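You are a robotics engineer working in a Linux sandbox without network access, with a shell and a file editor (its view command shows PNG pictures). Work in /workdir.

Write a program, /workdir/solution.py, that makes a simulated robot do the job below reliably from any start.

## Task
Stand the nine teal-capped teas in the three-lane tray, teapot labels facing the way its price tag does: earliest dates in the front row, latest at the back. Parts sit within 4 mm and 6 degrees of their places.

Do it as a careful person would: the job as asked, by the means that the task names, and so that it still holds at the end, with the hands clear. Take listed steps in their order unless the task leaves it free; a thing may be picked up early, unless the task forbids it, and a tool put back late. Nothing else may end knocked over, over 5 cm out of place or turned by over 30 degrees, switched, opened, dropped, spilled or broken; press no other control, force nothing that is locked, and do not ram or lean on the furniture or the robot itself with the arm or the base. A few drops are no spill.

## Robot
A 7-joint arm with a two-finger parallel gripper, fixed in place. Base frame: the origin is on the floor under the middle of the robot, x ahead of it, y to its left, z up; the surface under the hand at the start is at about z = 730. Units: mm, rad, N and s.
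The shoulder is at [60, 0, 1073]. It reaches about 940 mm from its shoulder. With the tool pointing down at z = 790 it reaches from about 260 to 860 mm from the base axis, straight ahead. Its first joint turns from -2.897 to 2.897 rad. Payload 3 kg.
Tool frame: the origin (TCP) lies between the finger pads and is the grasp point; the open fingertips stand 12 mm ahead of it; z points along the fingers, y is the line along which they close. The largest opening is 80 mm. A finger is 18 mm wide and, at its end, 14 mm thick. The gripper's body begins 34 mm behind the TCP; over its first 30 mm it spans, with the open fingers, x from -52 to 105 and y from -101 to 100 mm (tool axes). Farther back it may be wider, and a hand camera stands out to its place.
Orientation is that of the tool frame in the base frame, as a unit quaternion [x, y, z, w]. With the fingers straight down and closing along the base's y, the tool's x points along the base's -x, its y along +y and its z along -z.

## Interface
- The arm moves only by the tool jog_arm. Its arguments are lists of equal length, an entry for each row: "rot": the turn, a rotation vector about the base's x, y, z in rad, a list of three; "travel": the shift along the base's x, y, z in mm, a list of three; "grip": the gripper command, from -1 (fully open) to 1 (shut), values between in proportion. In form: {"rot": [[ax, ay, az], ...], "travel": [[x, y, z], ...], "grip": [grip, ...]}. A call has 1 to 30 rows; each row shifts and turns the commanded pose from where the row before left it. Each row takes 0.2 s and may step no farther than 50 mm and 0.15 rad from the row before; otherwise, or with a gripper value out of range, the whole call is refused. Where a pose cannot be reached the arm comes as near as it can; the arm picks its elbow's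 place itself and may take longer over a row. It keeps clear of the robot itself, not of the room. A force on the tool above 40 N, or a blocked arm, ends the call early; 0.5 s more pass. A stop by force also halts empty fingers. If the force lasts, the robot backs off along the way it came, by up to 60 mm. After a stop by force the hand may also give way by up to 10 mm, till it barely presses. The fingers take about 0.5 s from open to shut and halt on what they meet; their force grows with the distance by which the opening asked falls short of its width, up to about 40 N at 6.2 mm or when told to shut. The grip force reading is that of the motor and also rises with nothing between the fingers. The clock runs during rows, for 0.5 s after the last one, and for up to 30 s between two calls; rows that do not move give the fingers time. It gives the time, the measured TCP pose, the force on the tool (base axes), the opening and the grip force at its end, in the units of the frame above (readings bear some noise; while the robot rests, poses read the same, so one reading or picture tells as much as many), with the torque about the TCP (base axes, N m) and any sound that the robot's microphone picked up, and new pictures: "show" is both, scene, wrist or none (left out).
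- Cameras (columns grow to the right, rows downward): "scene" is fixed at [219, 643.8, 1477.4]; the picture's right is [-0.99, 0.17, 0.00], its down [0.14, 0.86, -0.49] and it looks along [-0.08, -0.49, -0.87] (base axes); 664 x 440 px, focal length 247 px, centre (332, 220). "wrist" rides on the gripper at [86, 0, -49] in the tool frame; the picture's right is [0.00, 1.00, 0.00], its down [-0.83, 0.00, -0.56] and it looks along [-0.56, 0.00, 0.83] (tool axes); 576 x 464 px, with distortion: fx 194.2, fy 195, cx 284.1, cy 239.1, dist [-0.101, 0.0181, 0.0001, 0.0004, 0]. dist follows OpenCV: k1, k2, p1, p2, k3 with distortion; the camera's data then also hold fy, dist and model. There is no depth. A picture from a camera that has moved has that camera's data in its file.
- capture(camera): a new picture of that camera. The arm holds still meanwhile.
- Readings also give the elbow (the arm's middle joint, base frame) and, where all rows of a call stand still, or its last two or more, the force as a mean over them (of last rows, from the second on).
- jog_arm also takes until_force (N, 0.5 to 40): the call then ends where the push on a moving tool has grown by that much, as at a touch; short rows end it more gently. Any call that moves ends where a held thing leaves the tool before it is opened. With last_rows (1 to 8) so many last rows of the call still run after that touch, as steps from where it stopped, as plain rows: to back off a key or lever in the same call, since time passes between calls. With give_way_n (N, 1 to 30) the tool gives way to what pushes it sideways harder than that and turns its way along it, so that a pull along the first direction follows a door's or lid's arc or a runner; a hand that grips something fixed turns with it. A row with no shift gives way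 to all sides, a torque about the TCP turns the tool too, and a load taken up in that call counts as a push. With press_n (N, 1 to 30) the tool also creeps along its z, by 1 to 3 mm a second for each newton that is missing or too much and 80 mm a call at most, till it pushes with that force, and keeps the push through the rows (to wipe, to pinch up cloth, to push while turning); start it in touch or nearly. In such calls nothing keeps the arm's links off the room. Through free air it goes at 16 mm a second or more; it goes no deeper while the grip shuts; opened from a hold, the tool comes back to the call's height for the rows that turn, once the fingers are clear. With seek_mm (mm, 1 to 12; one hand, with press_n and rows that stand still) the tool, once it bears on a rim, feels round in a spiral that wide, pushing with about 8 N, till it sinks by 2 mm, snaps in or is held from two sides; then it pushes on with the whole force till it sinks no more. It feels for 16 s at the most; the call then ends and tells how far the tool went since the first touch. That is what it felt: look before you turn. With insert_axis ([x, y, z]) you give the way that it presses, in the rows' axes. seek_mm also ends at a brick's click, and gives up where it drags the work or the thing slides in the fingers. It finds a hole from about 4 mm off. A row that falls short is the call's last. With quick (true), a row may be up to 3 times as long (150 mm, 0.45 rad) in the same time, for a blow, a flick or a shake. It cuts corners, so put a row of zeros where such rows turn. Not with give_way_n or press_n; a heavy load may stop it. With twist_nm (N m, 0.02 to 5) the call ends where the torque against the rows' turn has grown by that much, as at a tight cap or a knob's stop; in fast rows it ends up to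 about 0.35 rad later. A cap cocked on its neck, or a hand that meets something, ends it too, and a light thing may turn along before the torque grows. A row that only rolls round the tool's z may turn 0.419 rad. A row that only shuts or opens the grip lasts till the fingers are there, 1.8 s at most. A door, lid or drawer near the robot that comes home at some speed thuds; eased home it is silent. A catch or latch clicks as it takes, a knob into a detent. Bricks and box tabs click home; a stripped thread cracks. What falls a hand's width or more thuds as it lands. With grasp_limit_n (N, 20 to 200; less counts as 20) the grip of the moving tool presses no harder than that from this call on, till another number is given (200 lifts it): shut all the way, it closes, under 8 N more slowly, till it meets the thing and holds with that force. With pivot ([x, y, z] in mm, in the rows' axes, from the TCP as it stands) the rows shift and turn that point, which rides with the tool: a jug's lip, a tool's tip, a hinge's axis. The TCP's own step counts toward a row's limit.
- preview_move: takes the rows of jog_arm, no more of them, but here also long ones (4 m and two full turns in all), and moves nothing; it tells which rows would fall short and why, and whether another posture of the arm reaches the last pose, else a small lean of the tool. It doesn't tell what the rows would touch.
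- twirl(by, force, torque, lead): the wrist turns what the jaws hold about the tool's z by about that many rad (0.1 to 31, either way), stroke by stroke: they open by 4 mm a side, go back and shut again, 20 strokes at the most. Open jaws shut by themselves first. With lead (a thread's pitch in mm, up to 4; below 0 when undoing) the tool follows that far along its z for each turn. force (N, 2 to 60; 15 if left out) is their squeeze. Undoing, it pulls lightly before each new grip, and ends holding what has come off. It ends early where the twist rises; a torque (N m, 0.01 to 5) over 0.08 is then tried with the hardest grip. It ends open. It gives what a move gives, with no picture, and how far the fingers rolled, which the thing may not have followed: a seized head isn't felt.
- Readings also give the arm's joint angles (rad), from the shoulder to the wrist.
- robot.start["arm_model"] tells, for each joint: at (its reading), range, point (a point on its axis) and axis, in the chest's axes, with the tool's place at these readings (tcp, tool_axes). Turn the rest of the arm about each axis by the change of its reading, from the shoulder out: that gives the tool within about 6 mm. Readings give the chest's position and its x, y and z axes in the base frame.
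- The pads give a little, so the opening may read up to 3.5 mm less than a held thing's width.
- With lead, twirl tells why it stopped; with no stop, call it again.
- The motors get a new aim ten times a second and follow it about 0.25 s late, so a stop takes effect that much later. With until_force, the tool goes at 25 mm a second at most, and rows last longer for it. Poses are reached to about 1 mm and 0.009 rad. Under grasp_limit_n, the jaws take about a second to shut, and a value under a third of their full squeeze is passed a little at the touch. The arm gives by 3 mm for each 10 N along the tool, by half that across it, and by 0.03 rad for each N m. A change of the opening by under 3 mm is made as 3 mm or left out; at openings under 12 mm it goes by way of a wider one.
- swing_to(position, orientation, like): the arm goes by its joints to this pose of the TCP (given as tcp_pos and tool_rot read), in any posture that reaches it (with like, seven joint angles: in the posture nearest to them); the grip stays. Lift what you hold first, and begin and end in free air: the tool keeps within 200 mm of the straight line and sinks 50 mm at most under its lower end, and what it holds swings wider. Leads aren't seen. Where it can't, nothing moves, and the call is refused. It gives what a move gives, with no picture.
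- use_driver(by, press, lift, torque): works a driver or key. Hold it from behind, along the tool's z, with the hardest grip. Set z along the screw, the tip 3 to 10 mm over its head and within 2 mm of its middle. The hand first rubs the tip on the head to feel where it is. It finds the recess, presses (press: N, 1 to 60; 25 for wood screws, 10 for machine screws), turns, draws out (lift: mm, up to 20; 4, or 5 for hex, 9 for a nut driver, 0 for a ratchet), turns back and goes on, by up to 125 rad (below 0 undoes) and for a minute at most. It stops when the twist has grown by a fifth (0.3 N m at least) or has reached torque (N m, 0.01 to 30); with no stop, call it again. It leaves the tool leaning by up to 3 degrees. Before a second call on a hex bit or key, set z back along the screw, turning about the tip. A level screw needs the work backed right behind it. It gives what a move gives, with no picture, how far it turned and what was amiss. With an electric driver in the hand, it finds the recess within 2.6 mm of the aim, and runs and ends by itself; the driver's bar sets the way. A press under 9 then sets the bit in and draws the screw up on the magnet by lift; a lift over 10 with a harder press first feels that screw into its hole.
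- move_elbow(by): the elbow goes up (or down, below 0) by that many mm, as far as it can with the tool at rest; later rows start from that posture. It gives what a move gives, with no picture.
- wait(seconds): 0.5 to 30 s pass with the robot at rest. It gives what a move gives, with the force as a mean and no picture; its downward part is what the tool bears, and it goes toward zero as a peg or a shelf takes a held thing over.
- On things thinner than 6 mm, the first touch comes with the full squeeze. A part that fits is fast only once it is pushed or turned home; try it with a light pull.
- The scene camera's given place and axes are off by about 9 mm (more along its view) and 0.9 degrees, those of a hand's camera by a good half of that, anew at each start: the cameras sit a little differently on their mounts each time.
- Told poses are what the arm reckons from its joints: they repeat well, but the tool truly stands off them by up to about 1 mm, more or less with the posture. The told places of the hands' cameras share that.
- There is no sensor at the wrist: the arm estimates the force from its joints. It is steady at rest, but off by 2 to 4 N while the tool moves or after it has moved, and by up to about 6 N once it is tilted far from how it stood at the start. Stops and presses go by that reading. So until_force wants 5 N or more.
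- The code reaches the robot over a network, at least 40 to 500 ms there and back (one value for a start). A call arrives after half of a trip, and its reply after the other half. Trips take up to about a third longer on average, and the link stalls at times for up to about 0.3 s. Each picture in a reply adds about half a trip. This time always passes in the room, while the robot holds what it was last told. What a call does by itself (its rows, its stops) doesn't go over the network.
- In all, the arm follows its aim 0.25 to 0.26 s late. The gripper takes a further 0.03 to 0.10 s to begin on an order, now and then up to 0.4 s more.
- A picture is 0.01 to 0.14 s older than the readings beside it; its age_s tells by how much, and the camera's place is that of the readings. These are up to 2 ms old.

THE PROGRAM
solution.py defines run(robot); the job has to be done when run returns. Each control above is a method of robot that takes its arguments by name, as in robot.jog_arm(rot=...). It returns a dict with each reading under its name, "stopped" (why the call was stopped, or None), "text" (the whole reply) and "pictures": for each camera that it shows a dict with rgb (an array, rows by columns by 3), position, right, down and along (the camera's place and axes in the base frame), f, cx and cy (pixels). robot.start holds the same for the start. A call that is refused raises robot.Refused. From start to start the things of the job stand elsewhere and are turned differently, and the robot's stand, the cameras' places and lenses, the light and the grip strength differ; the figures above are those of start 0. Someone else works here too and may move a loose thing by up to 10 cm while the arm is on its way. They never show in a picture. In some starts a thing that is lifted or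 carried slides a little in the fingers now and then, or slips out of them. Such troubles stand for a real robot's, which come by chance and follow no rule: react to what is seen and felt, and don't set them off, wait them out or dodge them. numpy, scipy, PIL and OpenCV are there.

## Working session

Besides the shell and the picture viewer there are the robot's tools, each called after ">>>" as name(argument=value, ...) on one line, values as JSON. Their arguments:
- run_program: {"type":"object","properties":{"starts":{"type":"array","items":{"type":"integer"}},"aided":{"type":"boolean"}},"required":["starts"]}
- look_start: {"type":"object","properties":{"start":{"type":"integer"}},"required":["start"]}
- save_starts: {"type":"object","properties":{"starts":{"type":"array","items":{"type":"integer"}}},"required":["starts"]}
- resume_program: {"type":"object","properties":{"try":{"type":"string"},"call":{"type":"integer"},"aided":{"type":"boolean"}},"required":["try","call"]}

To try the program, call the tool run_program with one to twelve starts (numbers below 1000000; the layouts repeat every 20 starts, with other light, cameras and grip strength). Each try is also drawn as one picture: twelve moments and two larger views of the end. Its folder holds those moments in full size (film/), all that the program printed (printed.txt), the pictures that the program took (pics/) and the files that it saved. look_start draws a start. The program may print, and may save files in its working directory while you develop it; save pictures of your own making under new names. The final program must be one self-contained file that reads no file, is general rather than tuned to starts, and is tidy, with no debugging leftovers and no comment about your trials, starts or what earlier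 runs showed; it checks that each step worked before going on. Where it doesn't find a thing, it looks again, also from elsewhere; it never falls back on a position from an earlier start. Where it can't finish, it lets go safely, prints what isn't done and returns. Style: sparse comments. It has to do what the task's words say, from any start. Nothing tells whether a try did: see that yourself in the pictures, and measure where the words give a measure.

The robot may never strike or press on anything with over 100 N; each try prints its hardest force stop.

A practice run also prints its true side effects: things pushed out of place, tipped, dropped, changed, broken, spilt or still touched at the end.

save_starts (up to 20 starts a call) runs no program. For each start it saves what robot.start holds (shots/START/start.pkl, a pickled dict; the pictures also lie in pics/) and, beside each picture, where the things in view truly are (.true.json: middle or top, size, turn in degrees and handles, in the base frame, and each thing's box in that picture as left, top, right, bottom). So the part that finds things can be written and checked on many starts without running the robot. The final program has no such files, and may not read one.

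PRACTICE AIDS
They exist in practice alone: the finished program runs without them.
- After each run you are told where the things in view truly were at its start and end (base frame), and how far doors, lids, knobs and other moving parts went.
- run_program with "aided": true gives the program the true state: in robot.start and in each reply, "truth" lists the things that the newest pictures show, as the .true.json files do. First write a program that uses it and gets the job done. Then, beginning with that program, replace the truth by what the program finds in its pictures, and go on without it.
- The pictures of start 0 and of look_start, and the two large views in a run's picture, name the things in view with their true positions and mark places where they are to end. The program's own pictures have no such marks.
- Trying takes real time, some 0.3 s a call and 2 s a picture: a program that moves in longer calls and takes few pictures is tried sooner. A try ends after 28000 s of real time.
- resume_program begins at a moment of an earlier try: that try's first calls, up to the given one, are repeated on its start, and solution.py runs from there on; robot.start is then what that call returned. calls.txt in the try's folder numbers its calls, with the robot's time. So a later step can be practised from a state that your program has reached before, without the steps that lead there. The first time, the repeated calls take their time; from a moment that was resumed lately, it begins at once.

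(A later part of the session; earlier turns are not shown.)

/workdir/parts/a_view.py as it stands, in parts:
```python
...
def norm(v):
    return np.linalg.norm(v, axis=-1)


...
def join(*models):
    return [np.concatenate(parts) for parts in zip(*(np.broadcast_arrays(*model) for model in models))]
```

>>> run_program(starts=[100,221,342,463,584,705,826,947,1068,1189])

```text
start 100: the program ran to its end; ended at 1329 s after 681 calls; force stops 0; side effects: none; picture: runs/016_start100/film.png
truly, at the start (base frame, mm): teal-capped tea bottle middle [261.0, 689.0, 807.0], turned 149.0 degrees; teal-capped tea bottle middle [319.0, 619.0, 807.0], turned 24.0 degrees; teal-capped tea bottle middle [376.0, 548.0, 807.0], turned 109.0 degrees; teal-capped tea bottle middle [222.0, 598.0, 807.0], turned -171.0 degrees; teal-capped tea bottle middle [279.0, 528.0, 807.0], turned 134.0 degrees; teal-capped tea bottle middle [635.0, 286.0, 807.0], turned 168.0 degrees; teal-capped tea bottle middle [757.0, 176.0, 807.0], turned -17.0 degrees; teal-capped tea bottle middle [674.0, 132.0, 807.0], turned 128.0 degrees; teal-capped tea bottle middle [600.0, 200.0, 807.0], turned 68.0 degrees; teal bottle cap middle [600.0, 200.0, 875.0], turned 68.0 degrees; teal bottle cap middle [635.0, 286.0, 875.0], turned 168.0 degrees; teal bottle cap middle [674.0, 132.0, 875.0], turned 128.0 degrees; teal bottle cap middle [757.0, 176.0, 875.0], turned -17.0 degrees; shallow tea case middle [666.0, 199.0, 743.0], turned -42.0 degrees; three-lane tray middle [505.0, 406.0, 753.0], turned -45.0 degrees; teal bottle cap middle [376.0, 548.0, 875.0], turned 109.0 degrees
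truly, at the end (base frame, mm): teal-capped tea bottle middle [505.0, 497.0, 812.0], turned -45.0 degrees; teal-capped tea bottle middle [421.0, 411.0, 812.0], turned -46.0 degrees; teal-capped tea bottle middle [508.0, 408.0, 812.0], turned -46.0 degrees; teal-capped tea bottle middle [462.0, 455.0, 812.0], turned -44.0 degrees; teal-capped tea bottle middle [550.0, 451.0, 812.0], turned -44.0 degrees; teal-capped tea bottle middle [466.0, 366.0, 812.0], turned -46.0 degrees; teal-capped tea bottle middle [597.0, 405.0, 812.0], turned -46.0 degrees; teal-capped tea bottle middle [511.0, 321.0, 812.0], turned -45.0 degrees; teal-capped tea bottle middle [555.0, 363.0, 812.0], turned -46.0 degrees; teal bottle cap middle [508.0, 408.0, 881.0], turned -46.0 degrees; teal bottle cap middle [550.0, 451.0, 881.0], turned -44.0 degrees; teal bottle cap middle [466.0, 366.0, 881.0], turned -46.0 degrees; teal bottle cap middle [555.0, 363.0, 881.0], turned -46.0 degrees; teal bottle cap middle [462.0, 455.0, 881.0], turned -44.0 degrees; teal bottle cap middle [421.0, 411.0, 881.0], turned -46.0 degrees; teal bottle cap middle [511.0, 321.0, 881.0], turned -45.0 degrees
Looking again: stopped in row 10: the held thing left the tool; the commanded pose is now the measured one
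Looking again: stopped in row 5: the held thing left the tool; the commanded pose is now the measured one
All nine teas stand in the tray, earliest dates in front.

start 221: the program ran to its end; ended at 732 s after 374 calls; force stops 0; side effects: none; picture: runs/016_start221/film.png
truly, at the start (base frame, mm): teal-capped tea bottle middle [150.0, 639.0, 807.0], turned 155.0 degrees; teal-capped tea bottle middle [214.0, 574.0, 807.0], turned 30.0 degrees; teal-capped tea bottle middle [278.0, 510.0, 807.0], turned 115.0 degrees; teal-capped tea bottle middle [119.0, 545.0, 807.0], turned -165.0 degrees; teal-capped tea bottle middle [183.0, 480.0, 807.0], turned 140.0 degrees; teal-capped tea bottle middle [577.0, 268.0, 807.0], turned 173.0 degrees; teal-capped tea bottle middle [709.0, 171.0, 807.0], turned -12.0 degrees; teal-capped tea bottle middle [631.0, 119.0, 807.0], turned 133.0 degrees; teal-capped tea bottle middle [550.0, 179.0, 807.0], turned 73.0 degrees; teal bottle cap middle [278.0, 510.0, 875.0], turned 115.0 degrees; teal bottle cap middle [577.0, 268.0, 875.0], turned 173.0 degrees; three-lane tray middle [399.0, 371.0, 753.0], turned -45.0 degrees; teal bottle cap middle [183.0, 480.0, 875.0], turned 140.0 degrees; teal bottle cap middle [550.0, 179.0, 875.0], turned 73.0 degrees; teal bottle cap middle [214.0, 574.0, 875.0], turned 30.0 degrees; red lane tag middle [359.0, 638.0, 757.0], turned -45.0 degrees
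truly, at the end (base frame, mm): teal-capped tea bottle middle [398.0, 462.0, 812.0], turned -46.0 degrees; teal-capped tea bottle middle [313.0, 378.0, 812.0], turned -46.0 degrees; teal-capped tea bottle middle [402.0, 374.0, 812.0], turned -45.0 degrees; teal-capped tea bottle middle [356.0, 419.0, 812.0], turned -45.0 degrees; teal-capped tea bottle middle [444.0, 415.0, 812.0], turned -45.0 degrees; teal-capped tea bottle middle [360.0, 331.0, 812.0], turned -46.0 degrees; teal-capped tea bottle middle [491.0, 370.0, 812.0], turned -46.0 degrees; teal-capped tea bottle middle [406.0, 285.0, 812.0], turned -46.0 degrees; teal-capped tea bottle middle [448.0, 327.0, 812.0], turned -45.0 degrees; teal bottle cap middle [402.0, 374.0, 881.0], turned -45.0 degrees; teal bottle cap middle [360.0, 331.0, 881.0], turned -46.0 degrees; teal bottle cap middle [444.0, 415.0, 881.0], turned -45.0 degrees; teal bottle cap middle [448.0, 327.0, 881.0], turned -45.0 degrees; teal bottle cap middle [356.0, 419.0, 881.0], turned -45.0 degrees; teal bottle cap middle [406.0, 285.0, 881.0], turned -46.0 degrees; teal bottle cap middle [398.0, 462.0, 881.0], turned -46.0 degrees
All nine teas stand in the tray, earliest dates in front.

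start 342: the program ran to its end; ended at 793 s after 438 calls; force stops 0; side effects: none; picture: runs/016_start342/film.png
truly, at the start (base frame, mm): teal-capped tea bottle middle [214.0, 553.0, 807.0], turned 149.0 degrees; teal-capped tea bottle middle [271.0, 482.0, 807.0], turned 24.0 degrees; teal-capped tea bottle middle [328.0, 411.0, 807.0], turned 109.0 degrees; teal-capped tea bottle middle [174.0, 462.0, 807.0], turned -171.0 degrees; teal-capped tea bottle middle [231.0, 391.0, 807.0], turned 134.0 degrees; teal-capped tea bottle middle [613.0, 175.0, 807.0], turned 173.0 degrees; teal-capped tea bottle middle [744.0, 76.0, 807.0], turned -12.0 degrees; teal-capped tea bottle middle [665.0, 25.0, 807.0], turned 133.0 degrees; teal-capped tea bottle middle [585.0, 86.0, 807.0], turned 73.0 degrees; teal bottle cap middle [613.0, 175.0, 875.0], turned 173.0 degrees; teal bottle cap middle [585.0, 86.0, 875.0], turned 73.0 degrees; three-lane tray middle [435.0, 265.0, 753.0], turned -45.0 degrees; teal bottle cap middle [328.0, 411.0, 875.0], turned 109.0 degrees; teal bottle cap middle [665.0, 25.0, 875.0], turned 133.0 degrees; front stop middle [711.0, 223.0, 756.0], turned -45.0 degrees; shallow tea case middle [652.0, 90.0, 743.0], turned -37.0 degrees
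truly, at the end (base frame, mm): teal-capped tea bottle middle [435.0, 356.0, 812.0], turned -46.0 degrees; teal-capped tea bottle middle [348.0, 271.0, 812.0], turned -45.0 degrees; teal-capped tea bottle middle [438.0, 268.0, 812.0], turned -44.0 degrees; teal-capped tea bottle middle [392.0, 314.0, 812.0], turned -45.0 degrees; teal-capped tea bottle middle [480.0, 311.0, 812.0], turned -46.0 degrees; teal-capped tea bottle middle [394.0, 225.0, 812.0], turned -46.0 degrees; teal-capped tea bottle middle [526.0, 265.0, 812.0], turned -45.0 degrees; teal-capped tea bottle middle [442.0, 178.0, 812.0], turned -44.0 degrees; teal-capped tea bottle middle [484.0, 221.0, 812.0], turned -46.0 degrees; teal bottle cap middle [438.0, 268.0, 881.0], turned -44.0 degrees; teal bottle cap middle [480.0, 311.0, 881.0], turned -46.0 degrees; teal bottle cap middle [394.0, 225.0, 881.0], turned -46.0 degrees; teal bottle cap middle [392.0, 314.0, 881.0], turned -45.0 degrees; teal bottle cap middle [484.0, 221.0, 881.0], turned -46.0 degrees; teal bottle cap middle [435.0, 356.0, 881.0], turned -46.0 degrees; teal bottle cap middle [526.0, 265.0, 881.0], turned -45.0 degrees
Looking again: stopped in row 10: the held thing left the tool; the commanded pose is now the measured one
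All nine teas stand in the tray, earliest dates in front.

start 463: the program ran to its end; ended at 928 s after 528 calls; force stops 0; side effects: none; picture: runs/016_start463/film.png
truly, at the start (base frame, mm): teal-capped tea bottle middle [254.0, 747.0, 807.0], turned 150.0 degrees; teal-capped tea bottle middle [313.0, 677.0, 807.0], turned 25.0 degrees; teal-capped tea bottle middle [372.0, 608.0, 807.0], turned 110.0 degrees; teal-capped tea bottle middle [216.0, 655.0, 807.0], turned -170.0 degrees; teal-capped tea bottle middle [275.0, 586.0, 807.0], turned 135.0 degrees; teal-capped tea bottle middle [640.0, 291.0, 807.0], turned 169.0 degrees; teal-capped tea bottle middle [763.0, 182.0, 807.0], turned -16.0 degrees; teal-capped tea bottle middle [680.0, 137.0, 807.0], turned 129.0 degrees; teal-capped tea bottle middle [605.0, 204.0, 807.0], turned 69.0 degrees; teal bottle cap middle [275.0, 586.0, 875.0], turned 135.0 degrees; teal bottle cap middle [372.0, 608.0, 875.0], turned 110.0 degrees; teal bottle cap middle [313.0, 677.0, 875.0], turned 25.0 degrees; teal bottle cap middle [216.0, 655.0, 875.0], turned -170.0 degrees; three-lane tray middle [470.0, 442.0, 753.0], turned -45.0 degrees; teal bottle cap middle [640.0, 291.0, 875.0], turned 169.0 degrees; teal bottle cap middle [605.0, 204.0, 875.0], turned 69.0 degrees
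truly, at the end (base frame, mm): teal-capped tea bottle middle [468.0, 533.0, 812.0], turned -46.0 degrees; teal-capped tea bottle middle [383.0, 449.0, 812.0], turned -45.0 degrees; teal-capped tea bottle middle [473.0, 444.0, 812.0], turned -45.0 degrees; teal-capped tea bottle middle [425.0, 491.0, 812.0], turned -46.0 degrees; teal-capped tea bottle middle [515.0, 486.0, 812.0], turned -45.0 degrees; teal-capped tea bottle middle [431.0, 403.0, 812.0], turned -46.0 degrees; teal-capped tea bottle middle [561.0, 442.0, 812.0], turned -44.0 degrees; teal-capped tea bottle middle [477.0, 357.0, 812.0], turned -46.0 degrees; teal-capped tea bottle middle [518.0, 399.0, 812.0], turned -44.0 degrees; teal bottle cap middle [473.0, 444.0, 881.0], turned -45.0 degrees; teal bottle cap middle [515.0, 486.0, 881.0], turned -45.0 degrees; teal bottle cap middle [431.0, 403.0, 881.0], turned -46.0 degrees; teal bottle cap middle [518.0, 399.0, 881.0], turned -44.0 degrees; teal bottle cap middle [425.0, 491.0, 881.0], turned -46.0 degrees; teal bottle cap middle [468.0, 533.0, 881.0], turned -46.0 degrees; teal bottle cap middle [561.0, 442.0, 881.0], turned -44.0 degrees
Looking again: the tray is not where it was
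Looking again: stopped in row 10: the held thing left the tool; the commanded pose is now the measured one
All nine teas stand in the tray, earliest dates in front.

start 584: the program ran to its end; ended at 648 s after 380 calls; force stops 0; side effects: none; picture: runs/016_start584/film.png
truly, at the start (base frame, mm): teal-capped tea bottle middle [132.0, 736.0, 807.0], turned 154.0 degrees; teal-capped tea bottle middle [196.0, 671.0, 807.0], turned 29.0 degrees; teal-capped tea bottle middle [259.0, 606.0, 807.0], turned 114.0 degrees; teal-capped tea bottle middle [101.0, 642.0, 807.0], turned -166.0 degrees; teal-capped tea bottle middle [164.0, 577.0, 807.0], turned 139.0 degrees; teal-capped tea bottle middle [542.0, 274.0, 807.0], turned 175.0 degrees; teal-capped tea bottle middle [677.0, 181.0, 807.0], turned -10.0 degrees; teal-capped tea bottle middle [600.0, 127.0, 807.0], turned 135.0 degrees; teal-capped tea bottle middle [518.0, 184.0, 807.0], turned 75.0 degrees; teal bottle cap middle [518.0, 184.0, 875.0], turned 75.0 degrees; teal bottle cap middle [542.0, 274.0, 875.0], turned 175.0 degrees; teal bottle cap middle [600.0, 127.0, 875.0], turned 135.0 degrees; teal bottle cap middle [677.0, 181.0, 875.0], turned -10.0 degrees; shallow tea case middle [584.0, 191.0, 743.0], turned -35.0 degrees; three-lane tray middle [364.0, 406.0, 753.0], turned -45.0 degrees; front stop middle [640.0, 364.0, 756.0], turned -45.0 degrees
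truly, at the end (base frame, mm): teal-capped tea bottle middle [364.0, 498.0, 812.0], turned -46.0 degrees; teal-capped tea bottle middle [278.0, 413.0, 812.0], turned -46.0 degrees; teal-capped tea bottle middle [366.0, 410.0, 812.0], turned -45.0 degrees; teal-capped tea bottle middle [320.0, 456.0, 812.0], turned -46.0 degrees; teal-capped tea bottle middle [410.0, 452.0, 812.0], turned -45.0 degrees; teal-capped tea bottle middle [324.0, 366.0, 812.0], turned -46.0 degrees; teal-capped tea bottle middle [455.0, 405.0, 812.0], turned -45.0 degrees; teal-capped tea bottle middle [370.0, 320.0, 812.0], turned -46.0 degrees; teal-capped tea bottle middle [414.0, 363.0, 812.0], turned -46.0 degrees; teal bottle cap middle [366.0, 410.0, 881.0], turned -45.0 degrees; teal bottle cap middle [324.0, 366.0, 881.0], turned -46.0 degrees; teal bottle cap middle [410.0, 452.0, 881.0], turned -45.0 degrees; teal bottle cap middle [414.0, 363.0, 881.0], turned -46.0 degrees; teal bottle cap middle [320.0, 456.0, 881.0], turned -46.0 degrees; teal bottle cap middle [364.0, 498.0, 881.0], turned -46.0 degrees; teal bottle cap middle [455.0, 405.0, 881.0], turned -45.0 degrees
All nine teas stand in the tray, earliest dates in front.

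start 705: the program ran to its end; ended at 592 s after 360 calls; force stops 0; side effects: none; picture: runs/016_start705/film.png
truly, at the start (base frame, mm): teal-capped tea bottle middle [195.0, 615.0, 807.0], turned 159.0 degrees; teal-capped tea bottle middle [264.0, 556.0, 807.0], turned 34.0 degrees; teal-capped tea bottle middle [333.0, 496.0, 807.0], turned 119.0 degrees; teal-capped tea bottle middle [172.0, 519.0, 807.0], turned -161.0 degrees; teal-capped tea bottle middle [241.0, 459.0, 807.0], turned 144.0 degrees; teal-capped tea bottle middle [630.0, 155.0, 807.0], turned 168.0 degrees; teal-capped tea bottle middle [752.0, 46.0, 807.0], turned -17.0 degrees; teal-capped tea bottle middle [670.0, 2.0, 807.0], turned 128.0 degrees; teal-capped tea bottle middle [595.0, 69.0, 807.0], turned 68.0 degrees; teal bottle cap middle [630.0, 155.0, 875.0], turned 168.0 degrees; teal bottle cap middle [595.0, 69.0, 875.0], turned 68.0 degrees; three-lane tray middle [470.0, 300.0, 753.0], turned -45.0 degrees; teal bottle cap middle [670.0, 2.0, 875.0], turned 128.0 degrees; teal bottle cap middle [752.0, 46.0, 875.0], turned -17.0 degrees; front stop middle [746.0, 258.0, 756.0], turned -45.0 degrees; shallow tea case middle [662.0, 68.0, 743.0], turned -42.0 degrees
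truly, at the end (base frame, mm): teal-capped tea bottle middle [469.0, 391.0, 812.0], turned -46.0 degrees; teal-capped tea bottle middle [383.0, 306.0, 812.0], turned -45.0 degrees; teal-capped tea bottle middle [473.0, 302.0, 812.0], turned -44.0 degrees; teal-capped tea bottle middle [426.0, 348.0, 812.0], turned -46.0 degrees; teal-capped tea bottle middle [515.0, 346.0, 812.0], turned -45.0 degrees; teal-capped tea bottle middle [429.0, 260.0, 812.0], turned -46.0 degrees; teal-capped tea bottle middle [560.0, 300.0, 812.0], turned -45.0 degrees; teal-capped tea bottle middle [476.0, 214.0, 812.0], turned -45.0 degrees; teal-capped tea bottle middle [519.0, 257.0, 812.0], turned -45.0 degrees; teal bottle cap middle [473.0, 302.0, 881.0], turned -44.0 degrees; teal bottle cap middle [515.0, 346.0, 881.0], turned -45.0 degrees; teal bottle cap middle [429.0, 260.0, 881.0], turned -46.0 degrees; teal bottle cap middle [426.0, 348.0, 881.0], turned -46.0 degrees; teal bottle cap middle [519.0, 257.0, 881.0], turned -45.0 degrees; teal bottle cap middle [560.0, 300.0, 881.0], turned -45.0 degrees; teal bottle cap middle [469.0, 391.0, 881.0], turned -46.0 degrees
All nine teas stand in the tray, earliest dates in front.

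start 826: the program ran to its end; ended at 767 s after 428 calls; force stops 0; side effects: none; picture: runs/016_start826/film.png
truly, at the start (base frame, mm): teal-capped tea bottle middle [108.0, 731.0, 807.0], turned 143.0 degrees; teal-capped tea bottle middle [157.0, 654.0, 807.0], turned 18.0 degrees; teal-capped tea bottle middle [206.0, 578.0, 807.0], turned 103.0 degrees; teal-capped tea bottle middle [59.0, 645.0, 807.0], turned -177.0 degrees; teal-capped tea bottle middle [108.0, 568.0, 807.0], turned 128.0 degrees; teal-capped tea bottle middle [584.0, 271.0, 807.0], turned 150.0 degrees; teal-capped tea bottle middle [666.0, 129.0, 807.0], turned -35.0 degrees; teal-capped tea bottle middle [574.0, 112.0, 807.0], turned 110.0 degrees; teal-capped tea bottle middle [523.0, 199.0, 807.0], turned 50.0 degrees; teal bottle cap middle [523.0, 199.0, 875.0], turned 50.0 degrees; teal bottle cap middle [574.0, 112.0, 875.0], turned 110.0 degrees; teal bottle cap middle [584.0, 271.0, 875.0], turned 150.0 degrees; teal bottle cap middle [666.0, 129.0, 875.0], turned -35.0 degrees; shallow tea case middle [587.0, 178.0, 743.0], turned -60.0 degrees; front stop middle [640.0, 364.0, 756.0], turned -45.0 degrees; three-lane tray middle [364.0, 406.0, 753.0], turned -45.0 degrees
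truly, at the end (base frame, mm): teal-capped tea bottle middle [363.0, 498.0, 812.0], turned -46.0 degrees; teal-capped tea bottle middle [277.0, 411.0, 812.0], turned -46.0 degrees; teal-capped tea bottle middle [367.0, 408.0, 812.0], turned -44.0 degrees; teal-capped tea bottle middle [321.0, 454.0, 812.0], turned -45.0 degrees; teal-capped tea bottle middle [410.0, 450.0, 812.0], turned -45.0 degrees; teal-capped tea bottle middle [324.0, 366.0, 812.0], turned -46.0 degrees; teal-capped tea bottle middle [455.0, 404.0, 812.0], turned -44.0 degrees; teal-capped tea bottle middle [370.0, 320.0, 812.0], turned -46.0 degrees; teal-capped tea bottle middle [413.0, 363.0, 812.0], turned -44.0 degrees; teal bottle cap middle [367.0, 408.0, 881.0], turned -44.0 degrees; teal bottle cap middle [410.0, 450.0, 881.0], turned -45.0 degrees; teal bottle cap middle [324.0, 366.0, 881.0], turned -46.0 degrees; teal bottle cap middle [321.0, 454.0, 881.0], turned -45.0 degrees; teal bottle cap middle [413.0, 363.0, 881.0], turned -44.0 degrees; teal bottle cap middle [455.0, 404.0, 881.0], turned -44.0 degrees; teal bottle cap middle [370.0, 320.0, 881.0], turned -46.0 degrees
All nine teas stand in the tray, earliest dates in front.

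start 947: the program ran to its end; ended at 843 s after 454 calls; force stops 0; side effects: none; picture: runs/016_start947/film.png
truly, at the start (base frame, mm): teal-capped tea bottle middle [253.0, 739.0, 807.0], turned 144.0 degrees; teal-capped tea bottle middle [303.0, 663.0, 807.0], turned 19.0 degrees; teal-capped tea bottle middle [354.0, 588.0, 807.0], turned 104.0 degrees; teal-capped tea bottle middle [205.0, 652.0, 807.0], turned -176.0 degrees; teal-capped tea bottle middle [256.0, 577.0, 807.0], turned 129.0 degrees; teal-capped tea bottle middle [696.0, 332.0, 807.0], turned 168.0 degrees; teal-capped tea bottle middle [818.0, 224.0, 807.0], turned -17.0 degrees; teal-capped tea bottle middle [736.0, 179.0, 807.0], turned 128.0 degrees; teal-capped tea bottle middle [661.0, 245.0, 807.0], turned 68.0 degrees; teal bottle cap middle [354.0, 588.0, 875.0], turned 104.0 degrees; three-lane tray middle [470.0, 442.0, 753.0], turned -45.0 degrees; teal bottle cap middle [256.0, 577.0, 875.0], turned 129.0 degrees; teal bottle cap middle [303.0, 663.0, 875.0], turned 19.0 degrees; teal bottle cap middle [661.0, 245.0, 875.0], turned 68.0 degrees; teal bottle cap middle [696.0, 332.0, 875.0], turned 168.0 degrees; teal bottle cap middle [205.0, 652.0, 875.0], turned -176.0 degrees
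truly, at the end (base frame, mm): teal-capped tea bottle middle [471.0, 534.0, 812.0], turned -45.0 degrees; teal-capped tea bottle middle [385.0, 449.0, 812.0], turned -46.0 degrees; teal-capped tea bottle middle [474.0, 444.0, 812.0], turned -46.0 degrees; teal-capped tea bottle middle [427.0, 490.0, 812.0], turned -44.0 degrees; teal-capped tea bottle middle [516.0, 487.0, 812.0], turned -44.0 degrees; teal-capped tea bottle middle [429.0, 402.0, 812.0], turned -45.0 degrees; teal-capped tea bottle middle [561.0, 442.0, 812.0], turned -44.0 degrees; teal-capped tea bottle middle [476.0, 355.0, 812.0], turned -44.0 degrees; teal-capped tea bottle middle [518.0, 398.0, 812.0], turned -45.0 degrees; teal bottle cap middle [474.0, 444.0, 881.0], turned -46.0 degrees; teal bottle cap middle [429.0, 402.0, 881.0], turned -45.0 degrees; teal bottle cap middle [516.0, 487.0, 881.0], turned -44.0 degrees; teal bottle cap middle [427.0, 490.0, 881.0], turned -44.0 degrees; teal bottle cap middle [518.0, 398.0, 881.0], turned -45.0 degrees; teal bottle cap middle [385.0, 449.0, 881.0], turned -46.0 degrees; teal bottle cap middle [561.0, 442.0, 881.0], turned -44.0 degrees
All nine teas stand in the tray, earliest dates in front.

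start 1068: the program ran to its end; ended at 755 s after 381 calls; force stops 0; side effects: none; picture: runs/016_start1068/film.png
truly, at the start (base frame, mm): teal-capped tea bottle middle [257.0, 590.0, 807.0], turned 160.0 degrees; teal-capped tea bottle middle [327.0, 531.0, 807.0], turned 35.0 degrees; teal-capped tea bottle middle [396.0, 472.0, 807.0], turned 120.0 degrees; teal-capped tea bottle middle [235.0, 493.0, 807.0], turned -160.0 degrees; teal-capped tea bottle middle [304.0, 434.0, 807.0], turned 145.0 degrees; teal-capped tea bottle middle [697.0, 181.0, 807.0], turned 179.0 degrees; teal-capped tea bottle middle [838.0, 98.0, 807.0], turned -6.0 degrees; teal-capped tea bottle middle [766.0, 38.0, 807.0], turned 139.0 degrees; teal-capped tea bottle middle [680.0, 89.0, 807.0], turned 79.0 degrees; teal bottle cap middle [235.0, 493.0, 875.0], turned -160.0 degrees; teal bottle cap middle [304.0, 434.0, 875.0], turned 145.0 degrees; teal bottle cap middle [257.0, 590.0, 875.0], turned 160.0 degrees; teal bottle cap middle [327.0, 531.0, 875.0], turned 35.0 degrees; teal bottle cap middle [396.0, 472.0, 875.0], turned 120.0 degrees; shallow tea case middle [298.0, 497.0, 743.0], turned -40.0 degrees
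truly, at the end (base frame, mm): teal-capped tea bottle middle [540.0, 391.0, 812.0], turned -46.0 degrees; teal-capped tea bottle middle [455.0, 306.0, 812.0], turned -46.0 degrees; teal-capped tea bottle middle [543.0, 302.0, 812.0], turned -45.0 degrees; teal-capped tea bottle middle [497.0, 350.0, 812.0], turned -46.0 degrees; teal-capped tea bottle middle [585.0, 346.0, 812.0], turned -45.0 degrees; teal-capped tea bottle middle [500.0, 260.0, 812.0], turned -46.0 degrees; teal-capped tea bottle middle [632.0, 300.0, 812.0], turned -45.0 degrees; teal-capped tea bottle middle [546.0, 215.0, 812.0], turned -45.0 degrees; teal-capped tea bottle middle [589.0, 257.0, 812.0], turned -46.0 degrees; teal bottle cap middle [543.0, 302.0, 881.0], turned -45.0 degrees; teal bottle cap middle [585.0, 346.0, 881.0], turned -45.0 degrees; teal bottle cap middle [500.0, 260.0, 881.0], turned -46.0 degrees; teal bottle cap middle [497.0, 350.0, 881.0], turned -46.0 degrees; teal bottle cap middle [589.0, 257.0, 881.0], turned -46.0 degrees; teal bottle cap middle [540.0, 391.0, 881.0], turned -46.0 degrees; teal bottle cap middle [455.0, 306.0, 881.0], turned -46.0 degrees
All nine teas stand in the tray, earliest dates in front.

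start 1189: the program ran to its end; ended at 633 s after 374 calls; force stops 0; side effects: none; picture: runs/016_start1189/film.png
truly, at the start (base frame, mm): teal-capped tea bottle middle [174.0, 557.0, 807.0], turned 159.0 degrees; teal-capped tea bottle middle [242.0, 498.0, 807.0], turned 34.0 degrees; teal-capped tea bottle middle [311.0, 438.0, 807.0], turned 119.0 degrees; teal-capped tea bottle middle [150.0, 461.0, 807.0], turned -161.0 degrees; teal-capped tea bottle middle [219.0, 402.0, 807.0], turned 144.0 degrees; teal-capped tea bottle middle [657.0, 130.0, 807.0], turned 158.0 degrees; teal-capped tea bottle middle [759.0, 1.0, 807.0], turned -27.0 degrees; teal-capped tea bottle middle [670.0, -28.0, 807.0], turned 118.0 degrees; teal-capped tea bottle middle [608.0, 51.0, 807.0], turned 58.0 degrees; teal bottle cap middle [608.0, 51.0, 875.0], turned 58.0 degrees; teal bottle cap middle [670.0, -28.0, 875.0], turned 118.0 degrees; teal bottle cap middle [657.0, 130.0, 875.0], turned 158.0 degrees; teal bottle cap middle [759.0, 1.0, 875.0], turned -27.0 degrees; shallow tea case middle [673.0, 39.0, 743.0], turned -52.0 degrees; three-lane tray middle [435.0, 265.0, 753.0], turned -45.0 degrees; front stop middle [711.0, 223.0, 756.0], turned -45.0 degrees
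truly, at the end (base frame, mm): teal-capped tea bottle middle [433.0, 357.0, 812.0], turned -45.0 degrees; teal-capped tea bottle middle [348.0, 271.0, 812.0], turned -45.0 degrees; teal-capped tea bottle middle [437.0, 268.0, 812.0], turned -45.0 degrees; teal-capped tea bottle middle [390.0, 313.0, 812.0], turned -45.0 degrees; teal-capped tea bottle middle [478.0, 310.0, 812.0], turned -45.0 degrees; teal-capped tea bottle middle [395.0, 224.0, 812.0], turned -46.0 degrees; teal-capped tea bottle middle [527.0, 265.0, 812.0], turned -45.0 degrees; teal-capped tea bottle middle [442.0, 179.0, 812.0], turned -45.0 degrees; teal-capped tea bottle middle [483.0, 222.0, 812.0], turned -44.0 degrees; teal bottle cap middle [437.0, 268.0, 881.0], turned -45.0 degrees; teal bottle cap middle [478.0, 310.0, 881.0], turned -45.0 degrees; teal bottle cap middle [395.0, 224.0, 881.0], turned -46.0 degrees; teal bottle cap middle [483.0, 222.0, 881.0], turned -44.0 degrees; teal bottle cap middle [390.0, 313.0, 881.0], turned -45.0 degrees; teal bottle cap middle [348.0, 271.0, 881.0], turned -45.0 degrees; teal bottle cap middle [442.0, 179.0, 881.0], turned -45.0 degrees
All nine teas stand in the tray, earliest dates in front.
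```

```bash
cd /workdir && ls runs/016_start100; cat > dev/chk.py <<'E'
import sys,numpy as np
for l in sys.stdin:
    if not l.strip(): continue
    s,*v=l.split();v=np.array(v,float).reshape(-1,3);T,B=v[0],v[1:]
    a=np.radians(T[2]);ex=np.array([np.cos(a),np.sin(a)]);ey=np.array([-ex[1],ex[0]]);P=(B[:,:2]-T[:2]-3.8*ey)@np.array([ex,ey]).T;S=np.round(P/[65,60.5])
    rows=''.join('FMB'[int(r)+1] for r in S[:,1])
    print(s,rows,rows=='BFMMBFBFM',len({tuple(x) for x in S}),'maxpos %.1f'%np.linalg.norm(P-S*[65,60.5],axis=1).max(),'maxyaw',abs(B[:,2]-T[2]).max(),'mean',(P-S*[65,60.5]).mean(0).round(1))
E
python dev/chk.py <<'E'
100 505 406 -45 505 497 -45 421 411 -46 508 408 -46 462 455 -44 550 451 -44 466 366 -46 597 405 -46 511 321 -45 555 363 -46
221 399 371 -45 398 462 -46 313 378 -46 402 374 -45 356 419 -45 444 415 -45 360 331 -46 491 370 -46 406 285 -46 448 327 -45
342 435 265 -45 435 356 -46 348 271 -45 438 268 -44 392 314 -45 480 311 -46 394 225 -46 526 265 -45 442 178 -44 484 221 -46
463 470 442 -45 468 533 -46 383 449 -45 473 444 -45 425 491 -46 515 486 -45 431 403 -46 561 442 -44 477 357 -46 518 399 -44
584 364 406 -45 364 498 -46 278 413 -46 366 410 -45 320 456 -46 410 452 -45 324 366 -46 455 405 -45 370 320 -46 414 363 -46
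705 470 300 -45 469 391 -46 383 306 -45 473 302 -44 426 348 -46 515 346 -45 429 260 -46 560 300 -45 476 214 -45 519 257 -45
826 364 406 -45 363 498 -46 277 411 -46 367 408 -44 321 454 -45 410 450 -45 324 366 -46 455 404 -44 370 320 -46 413 363 -44
947 470 442 -45 471 534 -45 385 449 -46 474 444 -46 427 490 -44 516 487 -44 429 402 -45 561 442 -44 476 355 -44 518 398 -45
1068 541 300 -45 540 391 -46 455 306 -46 543 302 -45 497 350 -46 585 346 -45 500 260 -46 632 300 -45 546 215 -45 589 257 -46
1189 435 265 -45 433 357 -45 348 271 -45 437 268 -45 390 313 -45 478 310 -45 395 224 -46 527 265 -45 442 179 -45 483 222 -44
E
head -5 runs/016_start100/calls.txt | cut -c1-250; ls runs/016_start100/pics | wc -l
```

```text
calls.txt
film
film.png
pics
printed.txt
solution.py
100 BFMMBFBFM True 9 maxpos 2.2 maxyaw 1.0 mean [0.5 0.4]
221 BFMMBFBFM True 9 maxpos 1.5 maxyaw 1.0 mean [0.4 0. ]
342 BFMMBFBFM True 9 maxpos 1.5 maxyaw 1.0 mean [ 0. -0.]
463 BFMMBFBFM True 9 maxpos 1.8 maxyaw 1.0 mean [-0.4 -0.1]
584 BFMMBFBFM True 9 maxpos 1.5 maxyaw 1.0 mean [-0.3  0.4]
705 BFMMBFBFM True 9 maxpos 1.5 maxyaw 1.0 mean [-0.3 -0.3]
826 BFMMBFBFM True 9 maxpos 1.6 maxyaw 1.0 mean [ 0.3 -0.3]
947 BFMMBFBFM True 9 maxpos 1.6 maxyaw 1.0 mean [0.3 0.1]
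1068 BFMMBFBFM True 9 maxpos 1.6 maxyaw 1.0 mean [-0.7 -0.3]
1189 BFMMBFBFM True 9 maxpos 2.5 maxyaw 1.0 mean [-0.5 -0.5]
1 1.1 s jog_arm
2 1.5 s capture
3 4.0 s swing_to
4 5.5 s jog_arm
5 5.9 s capture
374
```

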